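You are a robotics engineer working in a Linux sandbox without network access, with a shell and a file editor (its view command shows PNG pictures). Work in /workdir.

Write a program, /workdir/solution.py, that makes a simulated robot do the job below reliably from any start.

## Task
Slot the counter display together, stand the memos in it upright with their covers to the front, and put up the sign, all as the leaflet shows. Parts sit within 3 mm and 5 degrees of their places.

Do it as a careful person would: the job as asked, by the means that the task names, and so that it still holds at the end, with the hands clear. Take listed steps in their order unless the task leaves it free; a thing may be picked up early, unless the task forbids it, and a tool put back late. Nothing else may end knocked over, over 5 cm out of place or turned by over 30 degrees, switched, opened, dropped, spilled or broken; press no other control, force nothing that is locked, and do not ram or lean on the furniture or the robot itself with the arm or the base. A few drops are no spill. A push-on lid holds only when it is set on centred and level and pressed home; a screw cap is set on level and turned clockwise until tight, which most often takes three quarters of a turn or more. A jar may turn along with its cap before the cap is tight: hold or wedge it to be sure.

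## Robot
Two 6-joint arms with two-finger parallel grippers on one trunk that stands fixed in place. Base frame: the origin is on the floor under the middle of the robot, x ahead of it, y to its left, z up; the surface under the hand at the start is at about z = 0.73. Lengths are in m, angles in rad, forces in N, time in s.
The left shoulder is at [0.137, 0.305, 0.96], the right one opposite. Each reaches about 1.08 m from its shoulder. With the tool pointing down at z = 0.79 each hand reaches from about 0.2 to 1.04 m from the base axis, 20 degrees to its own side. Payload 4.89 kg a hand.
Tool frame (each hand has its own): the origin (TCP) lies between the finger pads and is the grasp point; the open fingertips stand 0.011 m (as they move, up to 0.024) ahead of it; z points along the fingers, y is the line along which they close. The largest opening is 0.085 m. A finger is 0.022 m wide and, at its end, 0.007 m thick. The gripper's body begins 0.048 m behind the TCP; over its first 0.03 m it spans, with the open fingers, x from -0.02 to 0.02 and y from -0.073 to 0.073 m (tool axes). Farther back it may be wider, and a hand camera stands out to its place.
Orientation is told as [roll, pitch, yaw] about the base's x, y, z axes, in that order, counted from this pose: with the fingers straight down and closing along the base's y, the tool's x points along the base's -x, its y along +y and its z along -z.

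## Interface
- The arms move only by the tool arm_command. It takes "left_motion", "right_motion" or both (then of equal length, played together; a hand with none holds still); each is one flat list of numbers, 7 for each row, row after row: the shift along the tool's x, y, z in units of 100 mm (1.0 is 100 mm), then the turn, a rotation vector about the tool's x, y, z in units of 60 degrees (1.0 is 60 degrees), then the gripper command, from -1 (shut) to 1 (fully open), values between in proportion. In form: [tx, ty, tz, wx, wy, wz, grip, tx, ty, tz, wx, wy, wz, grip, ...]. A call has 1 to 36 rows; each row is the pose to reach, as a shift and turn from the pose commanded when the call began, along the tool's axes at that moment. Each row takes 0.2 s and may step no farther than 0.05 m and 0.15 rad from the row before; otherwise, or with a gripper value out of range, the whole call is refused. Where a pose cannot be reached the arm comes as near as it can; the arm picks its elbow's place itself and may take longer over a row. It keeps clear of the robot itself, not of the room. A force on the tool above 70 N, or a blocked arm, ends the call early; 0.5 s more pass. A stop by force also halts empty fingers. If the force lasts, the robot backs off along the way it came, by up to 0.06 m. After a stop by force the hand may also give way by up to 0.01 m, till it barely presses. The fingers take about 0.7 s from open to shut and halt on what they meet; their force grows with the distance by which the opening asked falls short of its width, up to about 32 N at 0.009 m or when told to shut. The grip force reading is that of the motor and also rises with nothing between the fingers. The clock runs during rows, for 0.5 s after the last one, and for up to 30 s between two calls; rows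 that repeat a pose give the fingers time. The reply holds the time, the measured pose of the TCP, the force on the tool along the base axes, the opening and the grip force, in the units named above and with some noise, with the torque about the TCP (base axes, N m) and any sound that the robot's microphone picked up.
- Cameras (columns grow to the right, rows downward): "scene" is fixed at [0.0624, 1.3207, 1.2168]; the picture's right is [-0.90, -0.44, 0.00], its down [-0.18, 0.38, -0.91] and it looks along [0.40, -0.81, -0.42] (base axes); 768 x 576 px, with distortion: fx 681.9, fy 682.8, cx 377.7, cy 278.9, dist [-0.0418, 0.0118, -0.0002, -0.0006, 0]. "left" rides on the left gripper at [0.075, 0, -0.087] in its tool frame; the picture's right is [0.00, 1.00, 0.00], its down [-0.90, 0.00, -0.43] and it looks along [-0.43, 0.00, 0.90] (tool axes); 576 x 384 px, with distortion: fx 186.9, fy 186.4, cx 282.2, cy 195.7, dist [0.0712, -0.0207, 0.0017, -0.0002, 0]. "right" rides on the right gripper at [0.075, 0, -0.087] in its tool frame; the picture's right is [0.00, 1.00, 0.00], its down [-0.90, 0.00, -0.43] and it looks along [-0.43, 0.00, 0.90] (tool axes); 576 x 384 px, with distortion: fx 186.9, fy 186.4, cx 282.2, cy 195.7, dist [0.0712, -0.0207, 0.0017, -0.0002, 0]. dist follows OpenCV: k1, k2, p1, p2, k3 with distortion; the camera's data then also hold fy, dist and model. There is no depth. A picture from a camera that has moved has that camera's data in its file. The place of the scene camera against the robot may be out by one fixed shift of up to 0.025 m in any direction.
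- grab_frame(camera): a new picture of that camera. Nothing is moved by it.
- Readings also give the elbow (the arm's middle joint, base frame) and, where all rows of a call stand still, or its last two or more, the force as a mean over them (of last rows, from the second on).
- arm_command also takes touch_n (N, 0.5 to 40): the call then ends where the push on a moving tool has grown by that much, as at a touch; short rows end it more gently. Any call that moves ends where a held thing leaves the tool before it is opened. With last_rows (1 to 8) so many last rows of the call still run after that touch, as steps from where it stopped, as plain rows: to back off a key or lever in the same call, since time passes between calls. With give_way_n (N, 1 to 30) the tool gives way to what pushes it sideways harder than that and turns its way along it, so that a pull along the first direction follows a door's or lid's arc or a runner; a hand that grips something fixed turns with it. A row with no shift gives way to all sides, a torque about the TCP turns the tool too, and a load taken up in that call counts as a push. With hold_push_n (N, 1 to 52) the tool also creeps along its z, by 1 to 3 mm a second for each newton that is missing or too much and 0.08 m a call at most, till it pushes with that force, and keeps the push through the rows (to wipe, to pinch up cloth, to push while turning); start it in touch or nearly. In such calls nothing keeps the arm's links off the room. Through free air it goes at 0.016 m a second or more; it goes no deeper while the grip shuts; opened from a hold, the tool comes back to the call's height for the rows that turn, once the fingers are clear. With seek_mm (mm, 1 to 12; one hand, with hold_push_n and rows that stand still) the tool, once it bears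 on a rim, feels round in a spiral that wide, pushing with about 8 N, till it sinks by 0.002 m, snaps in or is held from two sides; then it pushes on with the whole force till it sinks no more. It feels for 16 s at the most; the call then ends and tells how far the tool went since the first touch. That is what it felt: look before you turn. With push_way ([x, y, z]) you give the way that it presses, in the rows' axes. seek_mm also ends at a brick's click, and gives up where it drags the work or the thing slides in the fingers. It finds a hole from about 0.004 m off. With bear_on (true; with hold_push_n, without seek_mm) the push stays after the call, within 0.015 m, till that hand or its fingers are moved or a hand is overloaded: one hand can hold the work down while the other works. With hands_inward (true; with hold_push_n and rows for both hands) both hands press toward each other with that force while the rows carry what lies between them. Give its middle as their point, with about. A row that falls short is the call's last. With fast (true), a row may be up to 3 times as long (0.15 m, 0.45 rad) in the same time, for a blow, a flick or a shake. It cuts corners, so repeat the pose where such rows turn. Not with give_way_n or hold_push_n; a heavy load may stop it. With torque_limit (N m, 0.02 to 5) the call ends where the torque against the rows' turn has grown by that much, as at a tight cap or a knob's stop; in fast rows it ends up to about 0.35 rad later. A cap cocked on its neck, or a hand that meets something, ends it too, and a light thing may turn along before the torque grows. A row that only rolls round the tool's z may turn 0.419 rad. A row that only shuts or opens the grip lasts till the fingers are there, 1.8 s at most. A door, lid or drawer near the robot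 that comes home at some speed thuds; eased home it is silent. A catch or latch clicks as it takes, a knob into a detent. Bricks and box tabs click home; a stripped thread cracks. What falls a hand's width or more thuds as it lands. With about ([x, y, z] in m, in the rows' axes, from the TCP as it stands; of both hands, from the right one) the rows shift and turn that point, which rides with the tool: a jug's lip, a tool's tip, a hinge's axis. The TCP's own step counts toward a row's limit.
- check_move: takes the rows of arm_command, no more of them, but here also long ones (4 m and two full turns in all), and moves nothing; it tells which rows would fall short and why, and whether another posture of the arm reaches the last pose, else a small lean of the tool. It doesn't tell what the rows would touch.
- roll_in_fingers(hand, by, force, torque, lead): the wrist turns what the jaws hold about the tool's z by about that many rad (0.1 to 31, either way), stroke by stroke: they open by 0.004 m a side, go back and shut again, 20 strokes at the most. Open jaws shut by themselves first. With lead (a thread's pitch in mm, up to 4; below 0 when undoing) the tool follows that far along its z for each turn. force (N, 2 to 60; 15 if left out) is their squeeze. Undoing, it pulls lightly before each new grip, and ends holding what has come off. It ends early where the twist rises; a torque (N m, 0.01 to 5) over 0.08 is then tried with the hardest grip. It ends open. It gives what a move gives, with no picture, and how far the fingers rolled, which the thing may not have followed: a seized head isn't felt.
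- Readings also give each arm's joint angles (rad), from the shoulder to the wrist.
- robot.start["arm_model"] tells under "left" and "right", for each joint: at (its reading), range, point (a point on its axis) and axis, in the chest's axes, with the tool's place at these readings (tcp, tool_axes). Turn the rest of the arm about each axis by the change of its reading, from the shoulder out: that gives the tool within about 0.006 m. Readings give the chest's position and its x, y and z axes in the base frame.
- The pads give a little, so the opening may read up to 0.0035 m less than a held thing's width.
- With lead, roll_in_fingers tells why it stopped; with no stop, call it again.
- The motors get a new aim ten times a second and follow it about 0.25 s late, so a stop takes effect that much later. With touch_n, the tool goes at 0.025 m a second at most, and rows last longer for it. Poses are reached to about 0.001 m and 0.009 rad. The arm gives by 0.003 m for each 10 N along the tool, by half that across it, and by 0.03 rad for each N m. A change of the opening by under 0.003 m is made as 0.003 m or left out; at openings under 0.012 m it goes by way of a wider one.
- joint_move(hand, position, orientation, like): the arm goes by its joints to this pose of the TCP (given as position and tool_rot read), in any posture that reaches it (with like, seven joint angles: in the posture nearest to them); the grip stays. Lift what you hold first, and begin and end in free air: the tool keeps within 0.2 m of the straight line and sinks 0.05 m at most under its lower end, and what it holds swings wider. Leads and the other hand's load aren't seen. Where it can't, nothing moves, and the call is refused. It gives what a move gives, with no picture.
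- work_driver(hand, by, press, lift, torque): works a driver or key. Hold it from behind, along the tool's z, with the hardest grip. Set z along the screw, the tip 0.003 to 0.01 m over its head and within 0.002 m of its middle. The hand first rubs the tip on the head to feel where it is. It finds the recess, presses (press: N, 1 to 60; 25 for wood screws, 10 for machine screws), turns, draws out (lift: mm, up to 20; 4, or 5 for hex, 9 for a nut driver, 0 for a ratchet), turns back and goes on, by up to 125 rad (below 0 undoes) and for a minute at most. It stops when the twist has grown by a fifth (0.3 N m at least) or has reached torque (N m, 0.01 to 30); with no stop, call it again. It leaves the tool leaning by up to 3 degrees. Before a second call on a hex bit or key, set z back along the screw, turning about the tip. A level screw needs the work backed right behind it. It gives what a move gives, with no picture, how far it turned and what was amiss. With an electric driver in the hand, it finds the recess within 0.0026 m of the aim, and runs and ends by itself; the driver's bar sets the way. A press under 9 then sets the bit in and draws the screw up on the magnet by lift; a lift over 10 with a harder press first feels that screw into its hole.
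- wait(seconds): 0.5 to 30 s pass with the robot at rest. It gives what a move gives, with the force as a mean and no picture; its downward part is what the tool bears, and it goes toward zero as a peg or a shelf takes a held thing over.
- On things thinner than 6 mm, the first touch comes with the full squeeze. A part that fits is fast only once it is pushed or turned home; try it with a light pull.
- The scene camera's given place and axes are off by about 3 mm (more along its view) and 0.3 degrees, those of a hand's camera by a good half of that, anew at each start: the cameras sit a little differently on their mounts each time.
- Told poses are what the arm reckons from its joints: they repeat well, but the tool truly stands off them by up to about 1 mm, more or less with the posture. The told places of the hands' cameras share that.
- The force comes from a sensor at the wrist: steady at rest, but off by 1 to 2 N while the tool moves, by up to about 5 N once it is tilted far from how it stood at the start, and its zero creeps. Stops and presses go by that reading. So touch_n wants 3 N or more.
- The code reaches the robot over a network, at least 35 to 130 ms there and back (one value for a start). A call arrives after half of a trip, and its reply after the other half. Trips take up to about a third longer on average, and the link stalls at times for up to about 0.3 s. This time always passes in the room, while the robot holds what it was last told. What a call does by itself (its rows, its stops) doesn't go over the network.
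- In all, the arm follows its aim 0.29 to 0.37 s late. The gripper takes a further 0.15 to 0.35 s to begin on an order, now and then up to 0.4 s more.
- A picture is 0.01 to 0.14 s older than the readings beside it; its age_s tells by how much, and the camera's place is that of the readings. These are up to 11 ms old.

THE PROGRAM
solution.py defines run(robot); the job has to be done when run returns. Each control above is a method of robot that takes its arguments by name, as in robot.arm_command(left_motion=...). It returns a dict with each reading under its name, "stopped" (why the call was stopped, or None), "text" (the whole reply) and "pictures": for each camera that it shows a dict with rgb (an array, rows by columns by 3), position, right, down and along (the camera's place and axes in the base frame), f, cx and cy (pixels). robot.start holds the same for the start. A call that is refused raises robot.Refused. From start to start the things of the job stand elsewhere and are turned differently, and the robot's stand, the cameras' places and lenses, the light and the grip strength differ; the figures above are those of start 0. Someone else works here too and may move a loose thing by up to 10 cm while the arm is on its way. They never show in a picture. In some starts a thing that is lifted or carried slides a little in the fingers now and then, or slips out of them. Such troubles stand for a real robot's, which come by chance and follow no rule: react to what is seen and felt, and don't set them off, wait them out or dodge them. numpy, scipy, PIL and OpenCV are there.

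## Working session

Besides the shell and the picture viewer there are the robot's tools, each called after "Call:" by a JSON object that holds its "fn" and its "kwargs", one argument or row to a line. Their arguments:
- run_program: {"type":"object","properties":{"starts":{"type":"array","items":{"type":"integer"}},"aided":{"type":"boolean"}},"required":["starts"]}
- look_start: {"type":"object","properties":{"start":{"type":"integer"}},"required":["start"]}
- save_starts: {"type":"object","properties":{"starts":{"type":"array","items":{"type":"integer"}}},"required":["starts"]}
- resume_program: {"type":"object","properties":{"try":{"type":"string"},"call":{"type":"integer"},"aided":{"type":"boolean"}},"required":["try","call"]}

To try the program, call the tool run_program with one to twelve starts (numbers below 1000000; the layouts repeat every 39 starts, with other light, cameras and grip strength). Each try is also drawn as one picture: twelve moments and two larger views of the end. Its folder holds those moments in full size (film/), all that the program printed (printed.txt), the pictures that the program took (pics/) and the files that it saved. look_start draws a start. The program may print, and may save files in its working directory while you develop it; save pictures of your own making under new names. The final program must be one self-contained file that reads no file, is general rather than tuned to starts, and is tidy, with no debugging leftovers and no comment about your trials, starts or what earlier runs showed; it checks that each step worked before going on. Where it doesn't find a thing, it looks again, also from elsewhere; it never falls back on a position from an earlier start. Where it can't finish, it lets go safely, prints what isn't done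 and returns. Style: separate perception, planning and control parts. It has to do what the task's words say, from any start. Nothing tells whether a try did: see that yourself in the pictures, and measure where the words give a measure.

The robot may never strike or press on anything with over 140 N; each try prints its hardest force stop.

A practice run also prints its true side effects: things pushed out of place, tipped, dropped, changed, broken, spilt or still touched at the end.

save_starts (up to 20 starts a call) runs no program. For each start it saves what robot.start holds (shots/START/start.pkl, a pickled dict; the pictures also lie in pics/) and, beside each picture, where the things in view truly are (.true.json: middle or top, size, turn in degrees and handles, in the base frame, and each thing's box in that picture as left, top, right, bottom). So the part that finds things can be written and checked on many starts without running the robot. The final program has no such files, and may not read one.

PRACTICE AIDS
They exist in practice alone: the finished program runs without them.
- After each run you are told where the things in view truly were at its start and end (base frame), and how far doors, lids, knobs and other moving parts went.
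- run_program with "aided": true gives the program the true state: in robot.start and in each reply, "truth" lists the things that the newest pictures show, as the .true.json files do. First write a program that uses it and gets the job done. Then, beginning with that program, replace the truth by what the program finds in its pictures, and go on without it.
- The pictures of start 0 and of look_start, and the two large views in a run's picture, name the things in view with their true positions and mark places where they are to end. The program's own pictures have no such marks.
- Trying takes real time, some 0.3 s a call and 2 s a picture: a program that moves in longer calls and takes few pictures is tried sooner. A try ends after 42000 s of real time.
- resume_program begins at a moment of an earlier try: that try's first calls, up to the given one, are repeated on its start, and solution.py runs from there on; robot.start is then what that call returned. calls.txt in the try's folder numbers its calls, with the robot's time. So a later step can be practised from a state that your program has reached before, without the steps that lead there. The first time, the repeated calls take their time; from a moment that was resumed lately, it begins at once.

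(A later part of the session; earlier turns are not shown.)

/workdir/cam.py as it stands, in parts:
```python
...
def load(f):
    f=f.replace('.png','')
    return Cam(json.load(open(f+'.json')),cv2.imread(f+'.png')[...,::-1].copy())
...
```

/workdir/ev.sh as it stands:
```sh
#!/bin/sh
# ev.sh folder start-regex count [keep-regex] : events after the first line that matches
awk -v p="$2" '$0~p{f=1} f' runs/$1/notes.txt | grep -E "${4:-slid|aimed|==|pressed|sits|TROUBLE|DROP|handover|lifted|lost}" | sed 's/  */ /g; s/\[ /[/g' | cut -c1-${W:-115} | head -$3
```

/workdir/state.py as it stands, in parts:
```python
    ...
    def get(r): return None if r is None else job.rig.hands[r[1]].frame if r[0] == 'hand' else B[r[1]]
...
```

Call:
{"fn": "run_program", "kwargs": {
  "starts": [278,282,287,291,292,295,299,301,306,308,310,311]
}}

```text
start 278: the program ran to its end; ended at 1394 s after 803 calls; force stops 0; side effects: none; picture: runs/022_start278/film.png
truly, at the start (base frame, m): display base middle [0.764, 0.044, 0.766], turned 53.0 degrees; slotted upright middle [0.699, 0.243, 0.789], turned -133.0 degrees; slotted upright middle [0.672, 0.214, 0.789], turned -133.0 degrees; slotted upright middle [0.645, 0.184, 0.789], turned -133.0 degrees; slotted upright middle [0.618, 0.155, 0.789], turned -133.0 degrees; name rail middle [0.935, 0.285, 0.756], turned -59.0 degrees; slotted rail middle [0.966, 0.303, 0.756], turned -59.0 degrees; slotted rail middle [0.997, 0.322, 0.756], turned -59.0 degrees; slotted rail middle [1.028, 0.34, 0.756], turned -59.0 degrees; pocket memo middle [0.521, -0.077, 0.799], turned -139.0 degrees; pocket memo middle [0.438, -0.161, 0.799], turned -133.0 degrees; pocket memo middle [0.466, -0.014, 0.799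], turned -139.0 degrees; pocket memo middle [0.5, -0.219, 0.799], turned -133.0 degrees; pocket memo middle [0.438, 0.018, 0.799], turned -139.0 degrees; pocket memo middle [0.549, -0.108, 0.799], turned -139.0 degrees; pocket memo middle [0.469, -0.19, 0.799], turned -133.0 degrees
truly, at the end (base frame, m): display base middle [0.764, 0.044, 0.766], turned 53.0 degrees; slotted upright middle [0.685, -0.062, 0.787], turned 53.0 degrees; slotted upright middle [0.791, 0.079, 0.787], turned 53.0 degrees; slotted upright middle [0.843, 0.15, 0.787], turned 53.0 degrees; slotted upright middle [0.738, 0.009, 0.787], turned 53.0 degrees; name rail middle [0.787, 0.027, 0.762], turned 53.0 degrees; slotted rail middle [0.772, 0.038, 0.792], turned 53.0 degrees; slotted rail middle [0.757, 0.05, 0.822], turned 53.0 degrees; slotted rail middle [0.741, 0.061, 0.822], turned 53.0 degrees; pocket memo middle [0.728, -0.038, 0.805], turned 53.0 degrees; pocket memo middle [0.764, 0.043, 0.835], turned 54.0 degrees; pocket memo middle [0.817, 0.114, 0.835], turned 54.0 degrees; pocket memo middle [0.696, -0.016, 0.865], turned 53.0 degrees; pocket memo middle [0.78, 0.034, 0.805], turned 53.0 degrees; pocket memo middle [0.833, 0.104, 0.805], turned 54.0 degrees; pocket memo middle [0.712, -0.028, 0.835], turned 53.0 degrees
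The display is complete.

start 282: the program ran to its end; ended at 1391 s after 837 calls; force stops 0; side effects: none; picture: runs/022_start282/film.png
truly, at the start (base frame, m): display base middle [0.786, -0.138, 0.766], turned -147.0 degrees; slotted upright middle [0.769, 0.092, 0.789], turned -138.0 degrees; slotted upright middle [0.739, 0.065, 0.789], turned -138.0 degrees; slotted upright middle [0.71, 0.038, 0.789], turned -138.0 degrees; slotted upright middle [0.68, 0.011, 0.789], turned -138.0 degrees; name rail middle [0.955, 0.05, 0.756], turned -42.0 degrees; slotted rail middle [0.979, 0.077, 0.756], turned -42.0 degrees; slotted rail middle [1.004, 0.103, 0.756], turned -42.0 degrees; slotted rail middle [1.028, 0.13, 0.756], turned -42.0 degrees; pocket memo middle [0.558, -0.259, 0.799], turned -137.0 degrees; pocket memo middle [0.358, -0.281, 0.799], turned -113.0 degrees; pocket memo middle [0.501, -0.197, 0.799], turned -137.0 degrees; pocket memo middle [0.435, -0.314, 0.799], turned -113.0 degrees; pocket memo middle [0.473, -0.167, 0.799], turned -137.0 degrees; pocket memo middle [0.586, -0.29, 0.799], turned -137.0 degrees; pocket memo middle [0.396, -0.297, 0.799], turned -113.0 degrees
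truly, at the end (base frame, m): display base middle [0.801, -0.095, 0.766], turned -146.0 degrees; slotted upright middle [0.91, -0.022, 0.787], turned -146.0 degrees; slotted upright middle [0.764, -0.12, 0.787], turned -146.0 degrees; slotted upright middle [0.691, -0.168, 0.787], turned -147.0 degrees; slotted upright middle [0.837, -0.071, 0.787], turned -146.0 degrees; name rail middle [0.785, -0.071, 0.762], turned -146.0 degrees; slotted rail middle [0.795, -0.087, 0.792], turned 34.0 degrees; slotted rail middle [0.817, -0.119, 0.822], turned 34.0 degrees; slotted rail middle [0.806, -0.103, 0.822], turned 34.0 degrees; pocket memo middle [0.863, -0.03, 0.805], turned -146.0 degrees; pocket memo middle [0.8, -0.096, 0.835], turned -145.0 degrees; pocket memo middle [0.727, -0.145, 0.835], turned -146.0 degrees; pocket memo middle [0.884, -0.061, 0.865], turned -145.0 degrees; pocket memo middle [0.79, -0.08, 0.805], turned -146.0 degrees; pocket memo middle [0.717, -0.128, 0.805], turned -146.0 degrees; pocket memo middle [0.873, -0.046, 0.835], turned -146.0 degrees
base: the base has been moved
rail 1: the rail rack was hard to see
purple memo of row 3: the memo has left the fingers
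The display is complete.

start 287: the program ran to its end; ended at 1395 s after 845 calls; force stops 0; side effects: none; picture: runs/022_start287/film.png
truly, at the start (base frame, m): display base middle [0.805, -0.106, 0.766], turned -143.0 degrees; slotted upright middle [0.705, 0.038, 0.789], turned -153.0 degrees; slotted upright middle [0.67, 0.02, 0.789], turned -153.0 degrees; slotted upright middle [0.634, 0.001, 0.789], turned -153.0 degrees; slotted upright middle [0.598, -0.017, 0.789], turned -153.0 degrees; name rail middle [0.937, 0.086, 0.756], turned -56.0 degrees; slotted rail middle [0.967, 0.106, 0.756], turned -56.0 degrees; slotted rail middle [0.997, 0.126, 0.756], turned -56.0 degrees; slotted rail middle [1.027, 0.146, 0.756], turned -56.0 degrees; pocket memo middle [0.61, -0.25, 0.799], turned -121.0 degrees; pocket memo middle [0.426, -0.29, 0.799], turned -137.0 degrees; pocket memo middle [0.537, -0.208, 0.799], turned -121.0 degrees; pocket memo middle [0.484, -0.351, 0.799], turned -137.0 degrees; pocket memo middle [0.501, -0.186, 0.799], turned -121.0 degrees; pocket memo middle [0.646, -0.272, 0.799], turned -121.0 degrees; pocket memo middle [0.455, -0.321, 0.799], turned -137.0 degrees
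truly, at the end (base frame, m): display base middle [0.806, -0.106, 0.766], turned -143.0 degrees; slotted upright middle [0.911, -0.027, 0.787], turned -143.0 degrees; slotted upright middle [0.77, -0.132, 0.787], turned -144.0 degrees; slotted upright middle [0.7, -0.184, 0.787], turned -144.0 degrees; slotted upright middle [0.841, -0.079, 0.787], turned -143.0 degrees; name rail middle [0.788, -0.083, 0.762], turned -143.0 degrees; slotted rail middle [0.8, -0.098, 0.792], turned 37.0 degrees; slotted rail middle [0.811, -0.113, 0.822], turned 37.0 degrees; slotted rail middle [0.823, -0.129, 0.822], turned 37.0 degrees; pocket memo middle [0.864, -0.039, 0.805], turned -144.0 degrees; pocket memo middle [0.805, -0.106, 0.835], turned -143.0 degrees; pocket memo middle [0.737, -0.159, 0.835], turned -143.0 degrees; pocket memo middle [0.887, -0.069, 0.865], turned -143.0 degrees; pocket memo middle [0.794, -0.09, 0.805], turned -143.0 degrees; pocket memo middle [0.725, -0.143, 0.805], turned -143.0 degrees; pocket memo middle [0.877, -0.054, 0.835], turned -144.0 degrees
name rail: the name rail has left the fingers
The display is complete.

start 291: the program ran to its end; ended at 809 s after 426 calls; force stops 0; side effects: w show rail2 is still touched; picture: runs/022_start291/film.png
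truly, at the start (base frame, m): display base middle [0.761, -0.053, 0.766], turned -123.0 degrees; slotted upright middle [0.689, 0.099, 0.789], turned -131.0 degrees; slotted upright middle [0.663, 0.069, 0.789], turned -131.0 degrees; slotted upright middle [0.636, 0.038, 0.789], turned -131.0 degrees; slotted upright middle [0.61, 0.008, 0.789], turned -131.0 degrees; name rail middle [0.92, 0.147, 0.756], turned -55.0 degrees; slotted rail middle [0.95, 0.167, 0.756], turned -55.0 degrees; slotted rail middle [0.98, 0.188, 0.756], turned -55.0 degrees; slotted rail middle [1.009, 0.208, 0.756], turned -55.0 degrees; pocket memo middle [0.599, -0.228, 0.799], turned -130.0 degrees; pocket memo middle [0.503, -0.303, 0.799], turned -172.0 degrees; pocket memo middle [0.534, -0.175, 0.799], turned -130.0 degrees; pocket memo middle [0.515, -0.386, 0.799], turned -172.0 degrees; pocket memo middle [0.502, -0.148, 0.799], turned -130.0 degrees; pocket memo middle [0.632, -0.255, 0.799], turned -130.0 degrees; pocket memo middle [0.509, -0.344, 0.799], turned -172.0 degrees
truly, at the end (base frame, m): display base middle [0.761, -0.053, 0.766], turned -123.0 degrees; slotted upright middle [0.833, 0.057, 0.787], turned -123.0 degrees; slotted upright middle [0.785, -0.016, 0.787], turned -123.0 degrees; slotted upright middle [0.737, -0.09, 0.787], turned -123.0 degrees; slotted upright middle [0.689, -0.163, 0.787], turned -123.0 degrees; name rail middle [0.737, -0.037, 0.762], turned -123.0 degrees; slotted rail middle [0.753, -0.048, 0.792], turned -123.0 degrees; slotted rail middle [0.764, -0.057, 0.883], turned -150.0 degrees; slotted rail middle [1.008, 0.208, 0.756], turned -55.0 degrees; pocket memo middle [0.599, -0.228, 0.799], turned -130.0 degrees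; pocket memo middle [0.503, -0.303, 0.799], turned -172.0 degrees; pocket memo middle [0.534, -0.175, 0.799], turned -130.0 degrees; pocket memo middle [0.515, -0.386, 0.799], turned -172.0 degrees; pocket memo middle [0.502, -0.148, 0.799], turned -130.0 degrees; pocket memo middle [0.632, -0.255, 0.799], turned -130.0 degrees; pocket memo middle [0.509, -0.344, 0.799], turned -172.0 degrees
rail 2: the arm has fallen short of its aim
rail 2: the arm has fallen short of its aim
rail 2: the arm has fallen short of its aim
rail 2: the arm has fallen short of its aim
rail 2: the arm has fallen short of its aim
rail 2: the arm has fallen short of its aim
rail 2: the arm has fallen short of its aim
rail 2: the arm has fallen short of its aim
~~~^^^^^^^^^^^^^^^^^^^^^^^
  File "solution.py", line 1239, in is_free
    ways = [np.linspace(a, b, int(abs(b - a) @ (1.0, 0.9, 0.5, 0.3, 0.3, 0.15) / 0.015) + 2)
                              ~~~^^^^^^^^^^^^^^^^^^^^^^^^^^^^^^^^^^^^^^^^^^^^^^^^^^^^^^
ValueError: cannot convert float NaN to integer

start 292: the program ran to its end; ended at 1286 s after 817 calls; force stops 0; side effects: none; picture: runs/022_start292/film.png
truly, at the start (base frame, m): display base middle [0.761, -0.066, 0.766], turned -137.0 degrees; slotted upright middle [0.715, 0.046, 0.789], turned -156.0 degrees; slotted upright middle [0.679, 0.03, 0.789], turned -156.0 degrees; slotted upright middle [0.642, 0.013, 0.789], turned -156.0 degrees; slotted upright middle [0.606, -0.003, 0.789], turned -156.0 degrees; name rail middle [1.014, 0.046, 0.756], turned -19.0 degrees; slotted rail middle [1.026, 0.08, 0.756], turned -19.0 degrees; slotted rail middle [1.038, 0.114, 0.756], turned -19.0 degrees; slotted rail middle [1.05, 0.148, 0.756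], turned -19.0 degrees; pocket memo middle [0.541, -0.189, 0.799], turned -129.0 degrees; pocket memo middle [0.434, -0.366, 0.799], turned -128.0 degrees; pocket memo middle [0.476, -0.136, 0.799], turned -129.0 degrees; pocket memo middle [0.5, -0.418, 0.799], turned -128.0 degrees; pocket memo middle [0.444, -0.109, 0.799], turned -129.0 degrees; pocket memo middle [0.573, -0.216, 0.799], turned -129.0 degrees; pocket memo middle [0.467, -0.392, 0.799], turned -128.0 degrees
truly, at the end (base frame, m): display base middle [0.761, -0.066, 0.766], turned -137.0 degrees; slotted upright middle [0.858, 0.024, 0.787], turned -137.0 degrees; slotted upright middle [0.793, -0.036, 0.787], turned -137.0 degrees; slotted upright middle [0.729, -0.096, 0.787], turned -136.0 degrees; slotted upright middle [0.665, -0.156, 0.787], turned -137.0 degrees; name rail middle [0.741, -0.045, 0.762], turned -137.0 degrees; slotted rail middle [0.768, -0.073, 0.822], turned 43.0 degrees; slotted rail middle [0.78, -0.086, 0.822], turned 43.0 degrees; slotted rail middle [0.755, -0.059, 0.792], turned 43.0 degrees; pocket memo middle [0.813, 0.008, 0.805], turned -136.0 degrees; pocket memo middle [0.761, -0.066, 0.835], turned -137.0 degrees; pocket memo middle [0.696, -0.126, 0.835], turned -137.0 degrees; pocket memo middle [0.838, -0.021, 0.865], turned -137.0 degrees; pocket memo middle [0.746, -0.052, 0.805], turned -137.0 degrees; pocket memo middle [0.684, -0.113, 0.805], turned -136.0 degrees; pocket memo middle [0.824, -0.007, 0.835], turned -137.0 degrees
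The display is complete.

start 295: the program ran to its end; ended at 1484 s after 885 calls; force stops 0; side effects: none; picture: runs/022_start295/film.png
truly, at the start (base frame, m): display base middle [0.455, 0.502, 0.766], turned -104.0 degrees; slotted upright middle [0.263, 0.645, 0.789], turned -76.0 degrees; slotted upright middle [0.272, 0.606, 0.789], turned -76.0 degrees; slotted upright middle [0.282, 0.567, 0.789], turned -76.0 degrees; slotted upright middle [0.291, 0.528, 0.789], turned -76.0 degrees; name rail middle [0.527, 0.746, 0.756], turned 9.0 degrees; slotted rail middle [0.521, 0.782, 0.756], turned 9.0 degrees; slotted rail middle [0.516, 0.817, 0.756], turned 9.0 degrees; slotted rail middle [0.51, 0.853, 0.756], turned 9.0 degrees; pocket memo middle [0.425, 0.254, 0.799], turned -82.0 degrees; pocket memo middle [0.266, 0.11, 0.799], turned -78.0 degrees; pocket memo middle [0.342, 0.242, 0.799], turned -82.0 degrees; pocket memo middle [0.348, 0.128, 0.799], turned -78.0 degrees; pocket memo middle [0.3, 0.236, 0.799], turned -82.0 degrees; pocket memo middle [0.466, 0.26, 0.799], turned -82.0 degrees; pocket memo middle [0.307, 0.119, 0.799], turned -78.0 degrees
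truly, at the end (base frame, m): display base middle [0.455, 0.502, 0.766], turned -104.0 degrees; slotted upright middle [0.488, 0.63, 0.787], turned -104.0 degrees; slotted upright middle [0.444, 0.459, 0.787], turned -105.0 degrees; slotted upright middle [0.423, 0.374, 0.787], turned -105.0 degrees; slotted upright middle [0.466, 0.544, 0.787], turned -104.0 degrees; name rail middle [0.428, 0.509, 0.762], turned -104.0 degrees; slotted rail middle [0.464, 0.499, 0.822], turned -104.0 degrees; slotted rail middle [0.483, 0.495, 0.822], turned -104.0 degrees; slotted rail middle [0.446, 0.504, 0.792], turned -104.0 degrees; pocket memo middle [0.458, 0.592, 0.805], turned -104.0 degrees; pocket memo middle [0.456, 0.501, 0.835], turned -104.0 degrees; pocket memo middle [0.432, 0.418, 0.835], turned -104.0 degrees; pocket memo middle [0.496, 0.583, 0.865], turned -106.0 degrees; pocket memo middle [0.437, 0.506, 0.805], turned -104.0 degrees; pocket memo middle [0.414, 0.421, 0.805], turned -103.0 degrees; pocket memo middle [0.476, 0.587, 0.835], turned -105.0 degrees
upright 1: the short memo rack has been moved
upright 1: the short memo rack was hard to see
rail 1: the long memo rack was hard to see
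rail 1: the long memo rack was hard to see
teal memo of row 1: the rail rack was hard to see
The display is complete.

start 299: the program ran to its end; ended at 1261 s after 806 calls; force stops 0; side effects: none; picture: runs/022_start299/film.png
truly, at the start (base frame, m): display base middle [0.508, 0.535, 0.766], turned -79.0 degrees; slotted upright middle [0.363, 0.627, 0.789], turned -97.0 degrees; slotted upright middle [0.358, 0.587, 0.789], turned -97.0 degrees; slotted upright middle [0.353, 0.548, 0.789], turned -97.0 degrees; slotted upright middle [0.348, 0.508, 0.789], turned -97.0 degrees; name rail middle [0.418, 0.747, 0.756], turned -5.0 degrees; slotted rail middle [0.421, 0.783, 0.756], turned -5.0 degrees; slotted rail middle [0.424, 0.819, 0.756], turned -5.0 degrees; slotted rail middle [0.427, 0.855, 0.756], turned -5.0 degrees; pocket memo middle [0.411, 0.274, 0.799], turned -107.0 degrees; pocket memo middle [0.316, 0.171, 0.799], turned -102.0 degrees; pocket memo middle [0.331, 0.298, 0.799], turned -107.0 degrees; pocket memo middle [0.398, 0.153, 0.799], turned -102.0 degrees; pocket memo middle [0.291, 0.311, 0.799], turned -107.0 degrees; pocket memo middle [0.451, 0.261, 0.799], turned -107.0 degrees; pocket memo middle [0.357, 0.162, 0.799], turned -102.0 degrees
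truly, at the end (base frame, m): display base middle [0.509, 0.535, 0.766], turned -79.0 degrees; slotted upright middle [0.483, 0.664, 0.787], turned -79.0 degrees; slotted upright middle [0.517, 0.492, 0.787], turned -79.0 degrees; slotted upright middle [0.534, 0.405, 0.787], turned -79.0 degrees; slotted upright middle [0.5, 0.578, 0.787], turned -79.0 degrees; name rail middle [0.481, 0.529, 0.762], turned -79.0 degrees; slotted rail middle [0.518, 0.536, 0.822], turned -79.0 degrees; slotted rail middle [0.537, 0.54, 0.822], turned -79.0 degrees; slotted rail middle [0.499, 0.533, 0.792], turned -79.0 degrees; pocket memo middle [0.472, 0.617, 0.805], turned -79.0 degrees; pocket memo middle [0.49, 0.532, 0.805], turned -78.0 degrees; pocket memo middle [0.524, 0.449, 0.835], turned -78.0 degrees; pocket memo middle [0.51, 0.626, 0.865], turned -78.0 degrees; pocket memo middle [0.526, 0.537, 0.865], turned -78.0 degrees; pocket memo middle [0.506, 0.444, 0.805], turned -78.0 degrees; pocket memo middle [0.492, 0.621, 0.835], turned -78.0 degrees
The display is complete.

start 301: the program ran to its end; ended at 1315 s after 815 calls; force stops 0; side effects: none; picture: runs/022_start301/film.png
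truly, at the start (base frame, m): display base middle [0.576, 0.531, 0.766], turned -97.0 degrees; slotted upright middle [0.381, 0.637, 0.789], turned -93.0 degrees; slotted upright middle [0.378, 0.597, 0.789], turned -93.0 degrees; slotted upright middle [0.376, 0.557, 0.789], turned -93.0 degrees; slotted upright middle [0.374, 0.517, 0.789], turned -93.0 degrees; name rail middle [0.466, 0.744, 0.756], turned 5.0 degrees; slotted rail middle [0.463, 0.78, 0.756], turned 5.0 degrees; slotted rail middle [0.459, 0.816, 0.756], turned 5.0 degrees; slotted rail middle [0.456, 0.852, 0.756], turned 5.0 degrees; pocket memo middle [0.543, 0.282, 0.799], turned -94.0 degrees; pocket memo middle [0.441, 0.088, 0.799], turned -66.0 degrees; pocket memo middle [0.459, 0.288, 0.799], turned -94.0 degrees; pocket memo middle [0.517, 0.123, 0.799], turned -66.0 degrees; pocket memo middle [0.417, 0.291, 0.799], turned -94.0 degrees; pocket memo middle [0.585, 0.279, 0.799], turned -94.0 degrees; pocket memo middle [0.479, 0.106, 0.799], turned -66.0 degrees
truly, at the end (base frame, m): display base middle [0.576, 0.532, 0.766], turned -97.0 degrees; slotted upright middle [0.594, 0.662, 0.787], turned -97.0 degrees; slotted upright middle [0.571, 0.488, 0.787], turned -98.0 degrees; slotted upright middle [0.559, 0.401, 0.787], turned -97.0 degrees; slotted upright middle [0.582, 0.575, 0.787], turned -98.0 degrees; name rail middle [0.548, 0.535, 0.763], turned -97.0 degrees; slotted rail middle [0.586, 0.53, 0.822], turned -97.0 degrees; slotted rail middle [0.604, 0.528, 0.822], turned -97.0 degrees; slotted rail middle [0.567, 0.533, 0.792], turned -97.0 degrees; pocket memo middle [0.569, 0.622, 0.805], turned -98.0 degrees; pocket memo middle [0.577, 0.531, 0.835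], turned -97.0 degrees; pocket memo middle [0.565, 0.444, 0.835], turned -97.0 degrees; pocket memo middle [0.608, 0.617, 0.865], turned -97.0 degrees; pocket memo middle [0.557, 0.534, 0.805], turned -97.0 degrees; pocket memo middle [0.546, 0.447, 0.805], turned -97.0 degrees; pocket memo middle [0.588, 0.619, 0.835], turned -97.0 degrees
The display is complete.

start 306: the program ran to its end; ended at 1464 s after 841 calls; force stops 0; side effects: none; picture: runs/022_start306/film.png
truly, at the start (base frame, m): display base middle [0.78, -0.009, 0.766], turned 56.0 degrees; slotted upright middle [0.754, 0.147, 0.789], turned -141.0 degrees; slotted upright middle [0.723, 0.122, 0.789], turned -141.0 degrees; slotted upright middle [0.692, 0.097, 0.789], turned -141.0 degrees; slotted upright middle [0.661, 0.072, 0.789], turned -141.0 degrees; name rail middle [0.909, 0.22, 0.756], turned -62.0 degrees; slotted rail middle [0.941, 0.236, 0.756], turned -62.0 degrees; slotted rail middle [0.973, 0.253, 0.756], turned -62.0 degrees; slotted rail middle [1.005, 0.27, 0.756], turned -62.0 degrees; pocket memo middle [0.629, -0.194, 0.799], turned -130.0 degrees; pocket memo middle [0.401, -0.187, 0.799], turned -142.0 degrees; pocket memo middle [0.565, -0.14, 0.799], turned -130.0 degrees; pocket memo middle [0.452, -0.254, 0.799], turned -142.0 degrees; pocket memo middle [0.533, -0.113, 0.799], turned -130.0 degrees; pocket memo middle [0.662, -0.221, 0.799], turned -130.0 degrees; pocket memo middle [0.427, -0.221, 0.799], turned -142.0 degrees
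truly, at the end (base frame, m): display base middle [0.78, -0.009, 0.766], turned 56.0 degrees; slotted upright middle [0.707, -0.119, 0.787], turned 56.0 degrees; slotted upright middle [0.804, 0.028, 0.787], turned 56.0 degrees; slotted upright middle [0.853, 0.101, 0.787], turned 56.0 degrees; slotted upright middle [0.755, -0.045, 0.787], turned 56.0 degrees; name rail middle [0.803, -0.025, 0.762], turned 56.0 degrees; slotted rail middle [0.787, -0.014, 0.792], turned 56.0 degrees; slotted rail middle [0.772, -0.003, 0.822], turned 56.0 degrees; slotted rail middle [0.756, 0.007, 0.822], turned 56.0 degrees; pocket memo middle [0.747, -0.093, 0.805], turned 57.0 degrees; pocket memo middle [0.779, -0.01, 0.835], turned 56.0 degrees; pocket memo middle [0.844, 0.054, 0.805], turned 56.0 degrees; pocket memo middle [0.715, -0.073, 0.865], turned 56.0 degrees; pocket memo middle [0.794, -0.019, 0.805], turned 56.0 degrees; pocket memo middle [0.827, 0.064, 0.835], turned 56.0 degrees; pocket memo middle [0.73, -0.082, 0.835], turned 56.0 degrees
upright 4: the upright has left the fingers
teal memo of row 3: the memo has left the fingers
teal memo of row 3: the part is not to be found
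teal memo of row 3: the part is not to be found
teal memo of row 3: the part is not to be found
teal memo of row 3: the part is not to be found
teal memo of row 3: the part is not to be found
teal memo of row 3: the part is not to be found
teal memo of row 3: the part is not to be found
teal memo of row 3: the part is not to be found
teal memo of row 3: the part is not to be found
Not done: teal memo of row 3, purple memo of row 3, sign

start 308: the program ran to its end; ended at 1361 s after 813 calls; force stops 0; side effects: none; picture: runs/022_start308/film.png
truly, at the start (base frame, m): display base middle [0.739, 0.125, 0.766], turned 35.0 degrees; slotted upright middle [0.733, 0.326, 0.789], turned -126.0 degrees; slotted upright middle [0.709, 0.293, 0.789], turned -126.0 degrees; slotted upright middle [0.686, 0.261, 0.789], turned -126.0 degrees; slotted upright middle [0.662, 0.229, 0.789], turned -126.0 degrees; name rail middle [0.88, 0.329, 0.756], turned -50.0 degrees; slotted rail middle [0.907, 0.352, 0.756], turned -50.0 degrees; slotted rail middle [0.935, 0.376, 0.756], turned -50.0 degrees; slotted rail middle [0.962, 0.399, 0.756], turned -50.0 degrees; pocket memo middle [0.554, -0.03, 0.799], turned -143.0 degrees; pocket memo middle [0.372, -0.046, 0.799], turned -122.0 degrees; pocket memo middle [0.503, 0.037, 0.799], turned -143.0 degrees; pocket memo middle [0.444, -0.09, 0.799], turned -122.0 degrees; pocket memo middle [0.478, 0.07, 0.799], turned -143.0 degrees; pocket memo middle [0.579, -0.064, 0.799], turned -143.0 degrees; pocket memo middle [0.408, -0.068, 0.799], turned -122.0 degrees
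truly, at the end (base frame, m): display base middle [0.739, 0.125, 0.766], turned 35.0 degrees; slotted upright middle [0.631, 0.049, 0.787], turned 35.0 degrees; slotted upright middle [0.775, 0.15, 0.787], turned 35.0 degrees; slotted upright middle [0.846, 0.201, 0.787], turned 36.0 degrees; slotted upright middle [0.703, 0.099, 0.787], turned 35.0 degrees; name rail middle [0.755, 0.102, 0.762], turned 35.0 degrees; slotted rail middle [0.744, 0.117, 0.792], turned 36.0 degrees; slotted rail middle [0.733, 0.133, 0.822], turned 35.0 degrees; slotted rail middle [0.723, 0.148, 0.822], turned 36.0 degrees; pocket memo middle [0.668, 0.075, 0.835], turned 35.0 degrees; pocket memo middle [0.75, 0.109, 0.805], turned 35.0 degrees; pocket memo middle [0.81, 0.176, 0.835], turned 36.0 degrees; pocket memo middle [0.655, 0.09, 0.865], turned 35.0 degrees; pocket memo middle [0.74, 0.125, 0.835], turned 35.0 degrees; pocket memo middle [0.823, 0.161, 0.805], turned 35.0 degrees; pocket memo middle [0.678, 0.06, 0.805], turned 35.0 degrees
The display is complete.

start 310: the program ran to its end; ended at 1384 s after 799 calls; force stops 0; side effects: none; picture: runs/022_start310/film.png
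truly, at the start (base frame, m): display base middle [0.783, 0.11, 0.766], turned 57.0 degrees; slotted upright middle [0.777, 0.305, 0.789], turned -145.0 degrees; slotted upright middle [0.744, 0.282, 0.789], turned -145.0 degrees; slotted upright middle [0.711, 0.259, 0.789], turned -145.0 degrees; slotted upright middle [0.678, 0.236, 0.789], turned -145.0 degrees; name rail middle [0.944, 0.314, 0.756], turned -57.0 degrees; slotted rail middle [0.974, 0.334, 0.756], turned -57.0 degrees; slotted rail middle [1.005, 0.354, 0.756], turned -57.0 degrees; slotted rail middle [1.035, 0.374, 0.756], turned -57.0 degrees; pocket memo middle [0.608, -0.045, 0.799], turned -136.0 degrees; pocket memo middle [0.381, -0.075, 0.799], turned -114.0 degrees; pocket memo middle [0.55, 0.015, 0.799], turned -136.0 degrees; pocket memo middle [0.458, -0.109, 0.799], turned -114.0 degrees; pocket memo middle [0.521, 0.046, 0.799], turned -136.0 degrees; pocket memo middle [0.637, -0.076, 0.799], turned -136.0 degrees; pocket memo middle [0.419, -0.092, 0.799], turned -114.0 degrees
truly, at the end (base frame, m): display base middle [0.783, 0.11, 0.766], turned 57.0 degrees; slotted upright middle [0.712, -0.002, 0.787], turned 57.0 degrees; slotted upright middle [0.806, 0.147, 0.787], turned 57.0 degrees; slotted upright middle [0.854, 0.221, 0.787], turned 57.0 degrees; slotted upright middle [0.759, 0.073, 0.787], turned 58.0 degrees; name rail middle [0.807, 0.094, 0.762], turned 58.0 degrees; slotted rail middle [0.791, 0.105, 0.792], turned 57.0 degrees; slotted rail middle [0.775, 0.115, 0.823], turned 57.0 degrees; slotted rail middle [0.759, 0.125, 0.822], turned 57.0 degrees; pocket memo middle [0.752, 0.027, 0.805], turned 58.0 degrees; pocket memo middle [0.782,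 0.109, 0.835], turned 58.0 degrees; pocket memo middle [0.829, 0.184, 0.835], turned 57.0 degrees; pocket memo middle [0.719, 0.045, 0.865], turned 57.0 degrees; pocket memo middle [0.8, 0.1, 0.805], turned 57.0 degrees; pocket memo middle [0.847, 0.175, 0.805], turned 57.0 degrees; pocket memo middle [0.735, 0.035, 0.835], turned 57.0 degrees
The display is complete.

start 311: the program ran to its end; ended at 1592 s after 989 calls; force stops 0; side effects: none; picture: runs/022_start311/film.png
truly, at the start (base frame, m): display base middle [0.564, 0.436, 0.766], turned -110.0 degrees; slotted upright middle [0.385, 0.508, 0.789], turned -87.0 degrees; slotted upright middle [0.387, 0.468, 0.789], turned -87.0 degrees; slotted upright middle [0.389, 0.428, 0.789], turned -87.0 degrees; slotted upright middle [0.391, 0.388, 0.789], turned -87.0 degrees; name rail middle [0.567, 0.692, 0.756], turned 5.0 degrees; slotted rail middle [0.563, 0.728, 0.756], turned 5.0 degrees; slotted rail middle [0.56, 0.764, 0.756], turned 5.0 degrees; slotted rail middle [0.557, 0.799, 0.756], turned 5.0 degrees; pocket memo middle [0.527, 0.184, 0.799], turned -80.0 degrees; pocket memo middle [0.43, 0.064, 0.799], turned -122.0 degrees; pocket memo middle [0.444, 0.17, 0.799], turned -80.0 degrees; pocket memo middle [0.501, 0.019, 0.799], turned -122.0 degrees; pocket memo middle [0.402, 0.163, 0.799], turned -80.0 degrees; pocket memo middle [0.568, 0.191, 0.799], turned -80.0 degrees; pocket memo middle [0.466, 0.042, 0.799], turned -122.0 degrees
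truly, at the end (base frame, m): display base middle [0.564, 0.436, 0.766], turned -110.0 degrees; slotted upright middle [0.61, 0.56, 0.787], turned -110.0 degrees; slotted upright middle [0.549, 0.394, 0.787], turned -111.0 degrees; slotted upright middle [0.519, 0.312, 0.787], turned -110.0 degrees; slotted upright middle [0.579, 0.477, 0.787], turned -110.0 degrees; name rail middle [0.537, 0.446, 0.762], turned -110.0 degrees; slotted rail middle [0.573, 0.432, 0.822], turned -110.0 degrees; slotted rail middle [0.591, 0.426, 0.822], turned -110.0 degrees; slotted rail middle [0.555, 0.439, 0.792], turned -110.0 degrees; pocket memo middle [0.577, 0.525, 0.805], turned -110.0 degrees; pocket memo middle [0.563, 0.436, 0.835], turned -110.0 degrees; pocket memo middle [0.533, 0.352, 0.835], turned -110.0 degrees; pocket memo middle [0.612, 0.513, 0.865], turned -110.0 degrees; pocket memo middle [0.546, 0.442, 0.805], turned -111.0 degrees; pocket memo middle [0.517, 0.361, 0.805], turned -111.0 degrees; pocket memo middle [0.594, 0.519, 0.835], turned -110.0 degrees
rail 3: the part cannot be brought to its seat as it is held
purple memo of row 2: the part does not go in
teal memo of row 3: the part cannot be brought to its seat as it is held
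teal memo of row 3: the part has to be taken anew
The display is complete.
```

```bash
cd /workdir && sh ev.sh 022_start291 '== rail 2' 45 'slid|aimed|==|pressed|sits|TROUBLE|DROP|handover|lifted|lost|held|watcher|stopped'; echo; W=130 sh ev.sh 022_start306 '== teal memo of row 3' 16 'slid|aimed|==|pressed|sits|TROUBLE|DROP|handover|lifted|lost|held|watcher|stopped|gripped|locate'
```

```text
[333] == rail 2 left [-3.19 0. 47.17 176.07 -0. 37.42]
[346] lifted [1. 1.6 -1.1] 0.72 248 0.73 252
[348] watcher [-177.9 272.24 156.9 ]
[353] held 0.99 [0.26 -0.02 0.13 -0.12 -0.01 0.07]
[357] held 0.59 [-0.62 -0. 0.09 -0.09 0.01 0. ]
[358] TROUBLE rail 2 the arm has fallen short of its aim
[362] watcher [134.13 -205.11 132.35]
[366] held 1.78 [0.11 -0.01 0.06 0.04 0.01 0.03]
[367] TROUBLE rail 2 the arm has fallen short of its aim
[371] watcher [-178.22 272.33 156.89]
[376] held 0.92 [-0.08 0.02 0.09 -0.07 0.02 -0.11]
[377] TROUBLE rail 2 the arm has fallen short of its aim
[381] watcher [134.46 -205.52 132.15]
[385] held 0.81 [-0.06 -0. 0.06 0.12 0.02 0.04]
[386] TROUBLE rail 2 the arm has fallen short of its aim
[390] watcher [-178.2 271.99 157.24]
[395] held 0.62 [-0.06 0. 0.1 -0.14 0.02 -0.06]
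[396] TROUBLE rail 2 the arm has fallen short of its aim
[400] watcher [134.35 -205.39 132.11]
[404] held 0.69 [-0.02 0. 0.02 0.12 -0. 0.02]
[405] TROUBLE rail 2 the arm has fallen short of its aim
[409] watcher [-177.52 272.27 157.63]
[414] held 0.64 [-0.09 0. 0.12 -0.08 0.01 -0.03]
[415] TROUBLE rail 2 the arm has fallen short of its aim
[419] watcher [134.8 -206.03 132.64]
[423] held 0.98 [-0.06 -0. 0.04 0.05 0.02 0.02]
[424] TROUBLE rail 2 the arm has fallen short of its aim

[719] == teal memo of row 3 left [0. 0. 125.96 0. 180. 0. ]
[729] gripped 8.00 [0.1 -0.6 -0.2] [0.55 0.13 -0.81 0.11 -0.03 -0.25]
[731] lifted [-0.5 -0.7 -0.8] 0.70 147 0.68 145
[732] TROUBLE teal memo of row 3 the memo has left the fingers
[732] DROP memo [477.32 -289.3 823.43 0.04 0.01 -142.21]
[739] locate memo 0.13 -0.50 [1.23 0.72 -0.01 0.25 -0. -0.38] 0.12/111 0.24/47 0.10/107
[744] locate memo 0.31 -0.48 0.27 -0.52 0.38 -0.07 [-0.61 -1.88 13.13 -1.7 -0.04 -0.15] 0.63/124 0.39/101 0.22/125
[744] sits memo 0.38 [-0.65 0. 13.1 ] 13.28 [-1.7 -0.04 -0.15]
[744] TROUBLE teal memo of row 3 the part is not to be found
[751] locate memo 0.16 -0.19 [1.23 0.61 -0.01 0.21 -0.03 -0.43] 0.17/68 0.26/47 0.11/108
[756] locate memo 0.30 -0.48 0.26 -0.52 0.38 0.28 [-0.92 -1.71 13.08 -1.48 0.05 -0.11] 0.63/125 0.38/101 0.24/125
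[756] sits memo 0.38 [-0.86 -0.07 13.06] 13.22 [-1.48 0.05 -0.11]
[756] TROUBLE teal memo of row 3 the part is not to be found
[763] locate memo 0.16 -0.86 [1.31 0.74 0.01 0.1 -0.02 -0.36] 0.19/68 0.24/47 0.11/108
[768] locate memo 0.35 -0.44 0.31 -0.48 0.38 0.27 [-0.65 -1.7 12.79 -1.4 -0.08 -0.09] 0.62/124 0.38/101 0.25/125
[768] sits memo 0.38 [-0.73 -0.15 12.77] 12.94 [-1.4 -0.08 -0.09]
```

View /workdir/runs/022_start306/film.png

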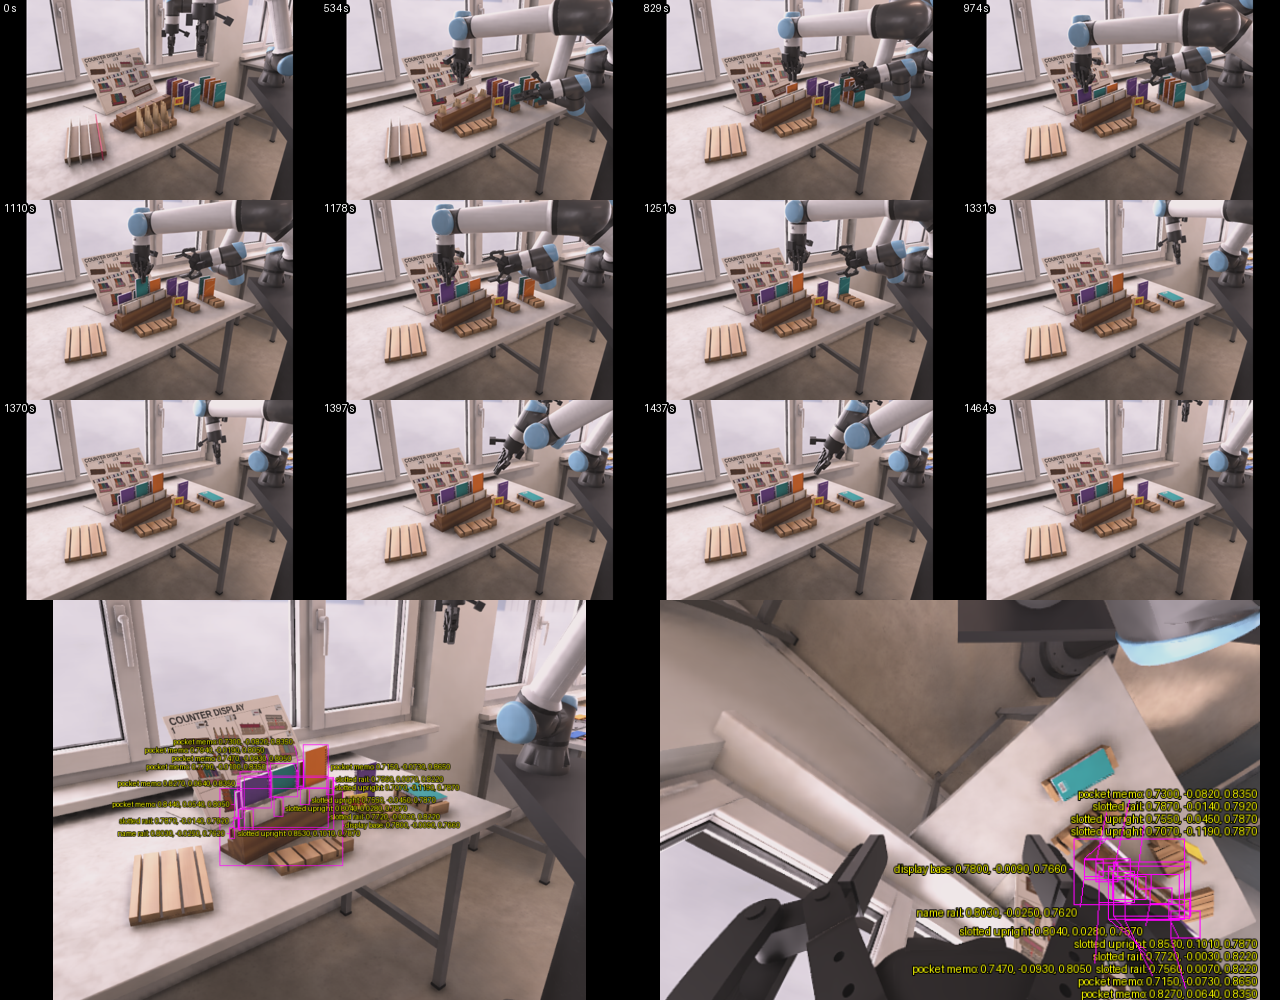

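View /workdir/runs/022_start291/film.png

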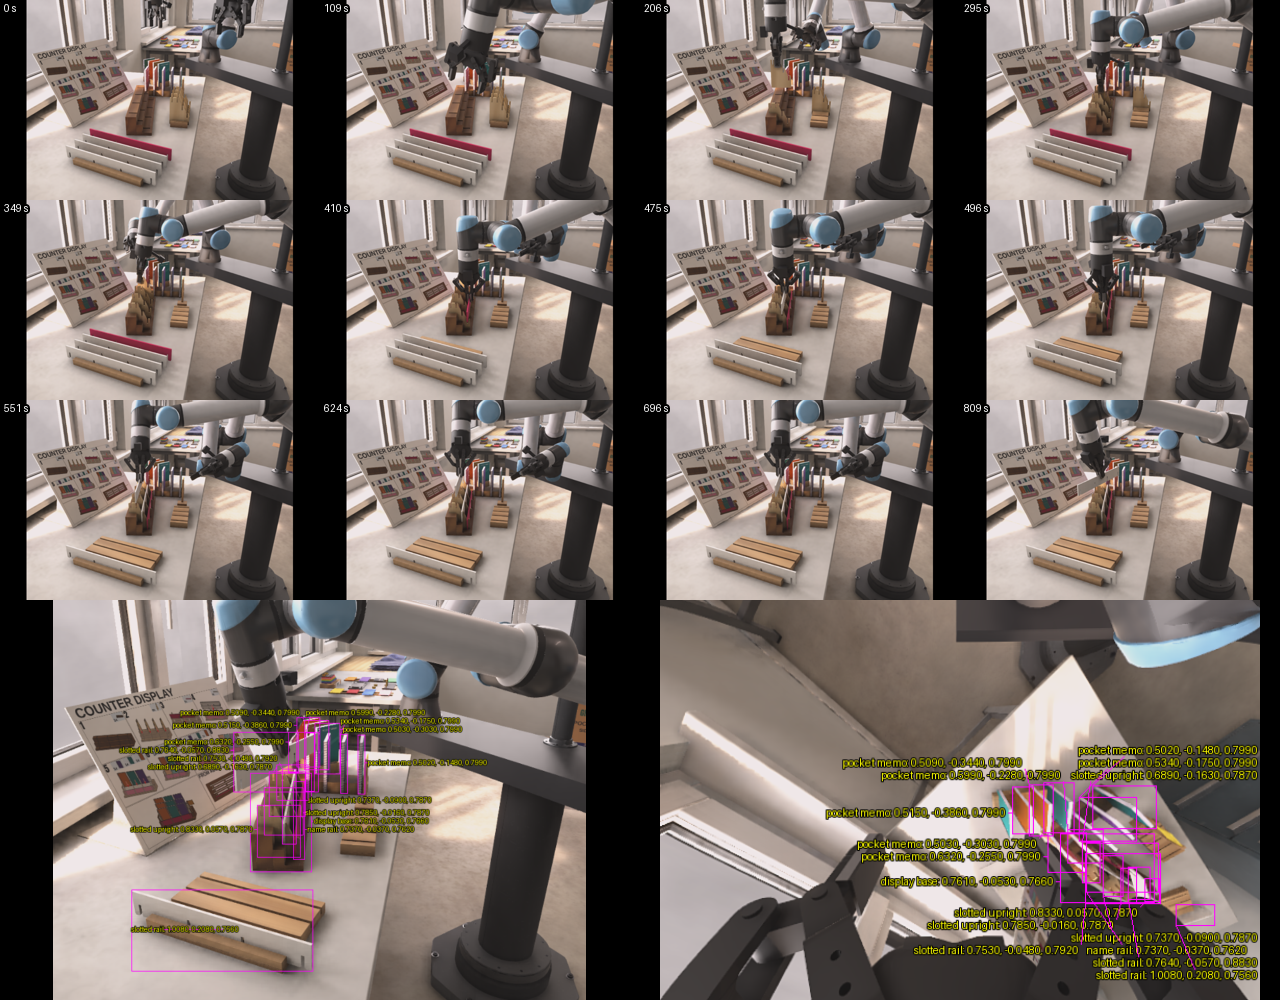

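```bash
cd /workdir && python3 - <<'EOF'
from dv import *
L=pickle.load(open('runs/022_start291/log.pkl','rb'))
for k in (354,358,359,360,361,424,425,426):
    n,kw,r=L[k]
    print(k,n,{a:(len(b)//7 if 'motion' in a else b) for a,b in kw.items()},r.get('left_position'),r.get('left_tool_rot'),r.get('left_joint angles'),r.get('stopped'))
    for a in r:
        if 'reach' in a or 'left' in a and a not in('left_position','left_tool_rot','left_force','left_torque','left_grip_width','left_finger_force','left_joint angles','left_elbow','left_mean force'): print('    ',a,str(r[a])[:300])
print(np.array(L[358][1]['left_motion']).reshape(-1,7)[[0,1,2,-2,-1]])
print(L[0][2]['arm_model']['left']['range'])
EOF
tail -20 runs/022_start291/notes.txt | cut -c1-160
```

```text
354 arm_command {'left_motion': 3, 'touch_n': 4} [0.7659, -0.0613, 0.8912] [-0.002, 0.419, -2.159] [0.557, 1.031, 0.0, 0.71, 1.754, 1.99, -1.604] None
     left joints allow a turn about the tool's z of [1.396, -4.538]
358 arm_command {'left_motion': 25} [0.7668, -0.06, 0.8903] [-0.005, 0.419, 2.784] [0.452, 0.813, 0.0, 1.239, 2.47, 1.614, -3.056] None
     left hand out of reach, approached as far as the arm can row 12 (row 12: joint 6 at its end (1 is at the shoulder); short by 0.002 m and 0.157 rad)
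     left joints allow a turn about the tool's z of [0.0, -6.109]
359 arm_command {'left_motion': 1, 'touch_n': 7} [0.7668, -0.06, 0.8902] [-0.005, 0.419, 2.784] [0.452, 0.813, 0.0, 1.239, 2.47, 1.616, -3.054] None
     left joints allow a turn about the tool's z of [0.0, -6.109]
360 arm_command {'left_motion': 33} [0.3432, 0.5808, 1.1602] [0.002, -0.002, -0.005] [-0.941, -0.466, 0.0, 1.878, 1.415, 1.571, -0.946] None
     left joints allow a turn about the tool's z of [2.094, -4.014]
361 arm_command {'right_motion': 30} [0.3434, 0.5809, 1.1602] [0.004, -0.003, -0.007] [-0.941, -0.466, 0.0, 1.878, 1.415, 1.571, -0.948] None
424 arm_command {'left_motion': 25, 'touch_n': 4} [0.7678, -0.0551, 0.9098] [-0.009, 0.415, 0.511] [0.344, 1.316, 0.0, 0.019, 1.061, 1.257, 0.812] None
     left hand out of reach, approached as far as the arm can row 5 (row 5: joint 3 at its end (1 is at the shoulder); short by 0.002 m and 0.157 rad)
     left joints allow a turn about the tool's z of [3.84, -2.094]
425 arm_command {'left_motion': 1, 'touch_n': 7} [0.7679, -0.0551, 0.9099] [-0.009, 0.414, 0.511] [0.344, 1.316, 0.0, 0.019, 1.061, 1.257, 0.813] None
     left joints allow a turn about the tool's z of [3.84, -2.094]
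426 arm_command {'right_motion': 24} [0.7679, -0.0549, 0.9099] [-0.009, 0.414, 0.511] [0.344, 1.3, 0.0, 0.052, 1.079, 1.257, 0.813] None
[[ 0.    0.    0.   -0.05  0.    0.11 -1.  ]
 [ 0.    0.    0.   -0.1   0.    0.22 -1.  ]
 [ 0.01  0.    0.01 -0.15  0.    0.33 -1.  ]
 [ 0.06  0.    0.04 -1.16  0.01  2.63 -1.  ]
 [ 0.06  0.    0.05 -1.21  0.01  2.74 -1.  ]]
[[-2.96706, 2.96706], [-1.65806, 1.95477], [0.0, 0.0], [0.03491, 2.86234], [-1.15192, 4.76475], [-2.96706, 2.96706], [-3.05433, 3.05433]]
    self.bring(hand, base, self.setting(hand, step).seat, step.entry)
    ~~~~~~~~~~^^^^^^^^^^^^^^^^^^^^^^^^^^^^^^^^^^^^^^^^^^^^^^^^^^^^^^^
  File "solution.py", line 1918, in bring
    self.travel(hand, self.planner.highest(hand, seat @ inv(part.local), top + 0.025 - seat[2, 3]))
    ~~~~~~~~~~~^^^^^^^^^^^^^^^^^^^^^^^^^^^^^^^^^^^^^^^^^^^^^^^^^^^^^^^^^^^^^^^^^^^^^^^^^^^^^^^^^^^^
  File "solution.py", line 1661, in travel
    self.move(hand, goal)
    ~~~~~~~~~^^^^^^^^^^^^
  File "solution.py", line 1642, in move
    route, other = self.planner.route(hand, goal), self.rig.other(hand)
                   ~~~~~~~~~~~~~~~~~~^^^^^^^^^^^^
  File "solution.py", line 1246, in route
    free = [[k for k, q in enumerate(rungs) if is_free([q, q], boxes, margin)] for rungs in (up, down)]
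                                               ~~~~~~~^^^^^^^^^^^^^^^^^^^^^^^
  File "solution.py", line 1239, in is_free
    ways = [np.linspace(a, b, int(abs(b - a) @ (1.0, 0.9, 0.5, 0.3, 0.3, 0.15) / 0.015) + 2)
                              ~~~^^^^^^^^^^^^^^^^^^^^^^^^^^^^^^^^^^^^^^^^^^^^^^^^^^^^^^
ValueError: cannot convert float NaN to integer

[426] real 1336.62 cpu 87.04
```

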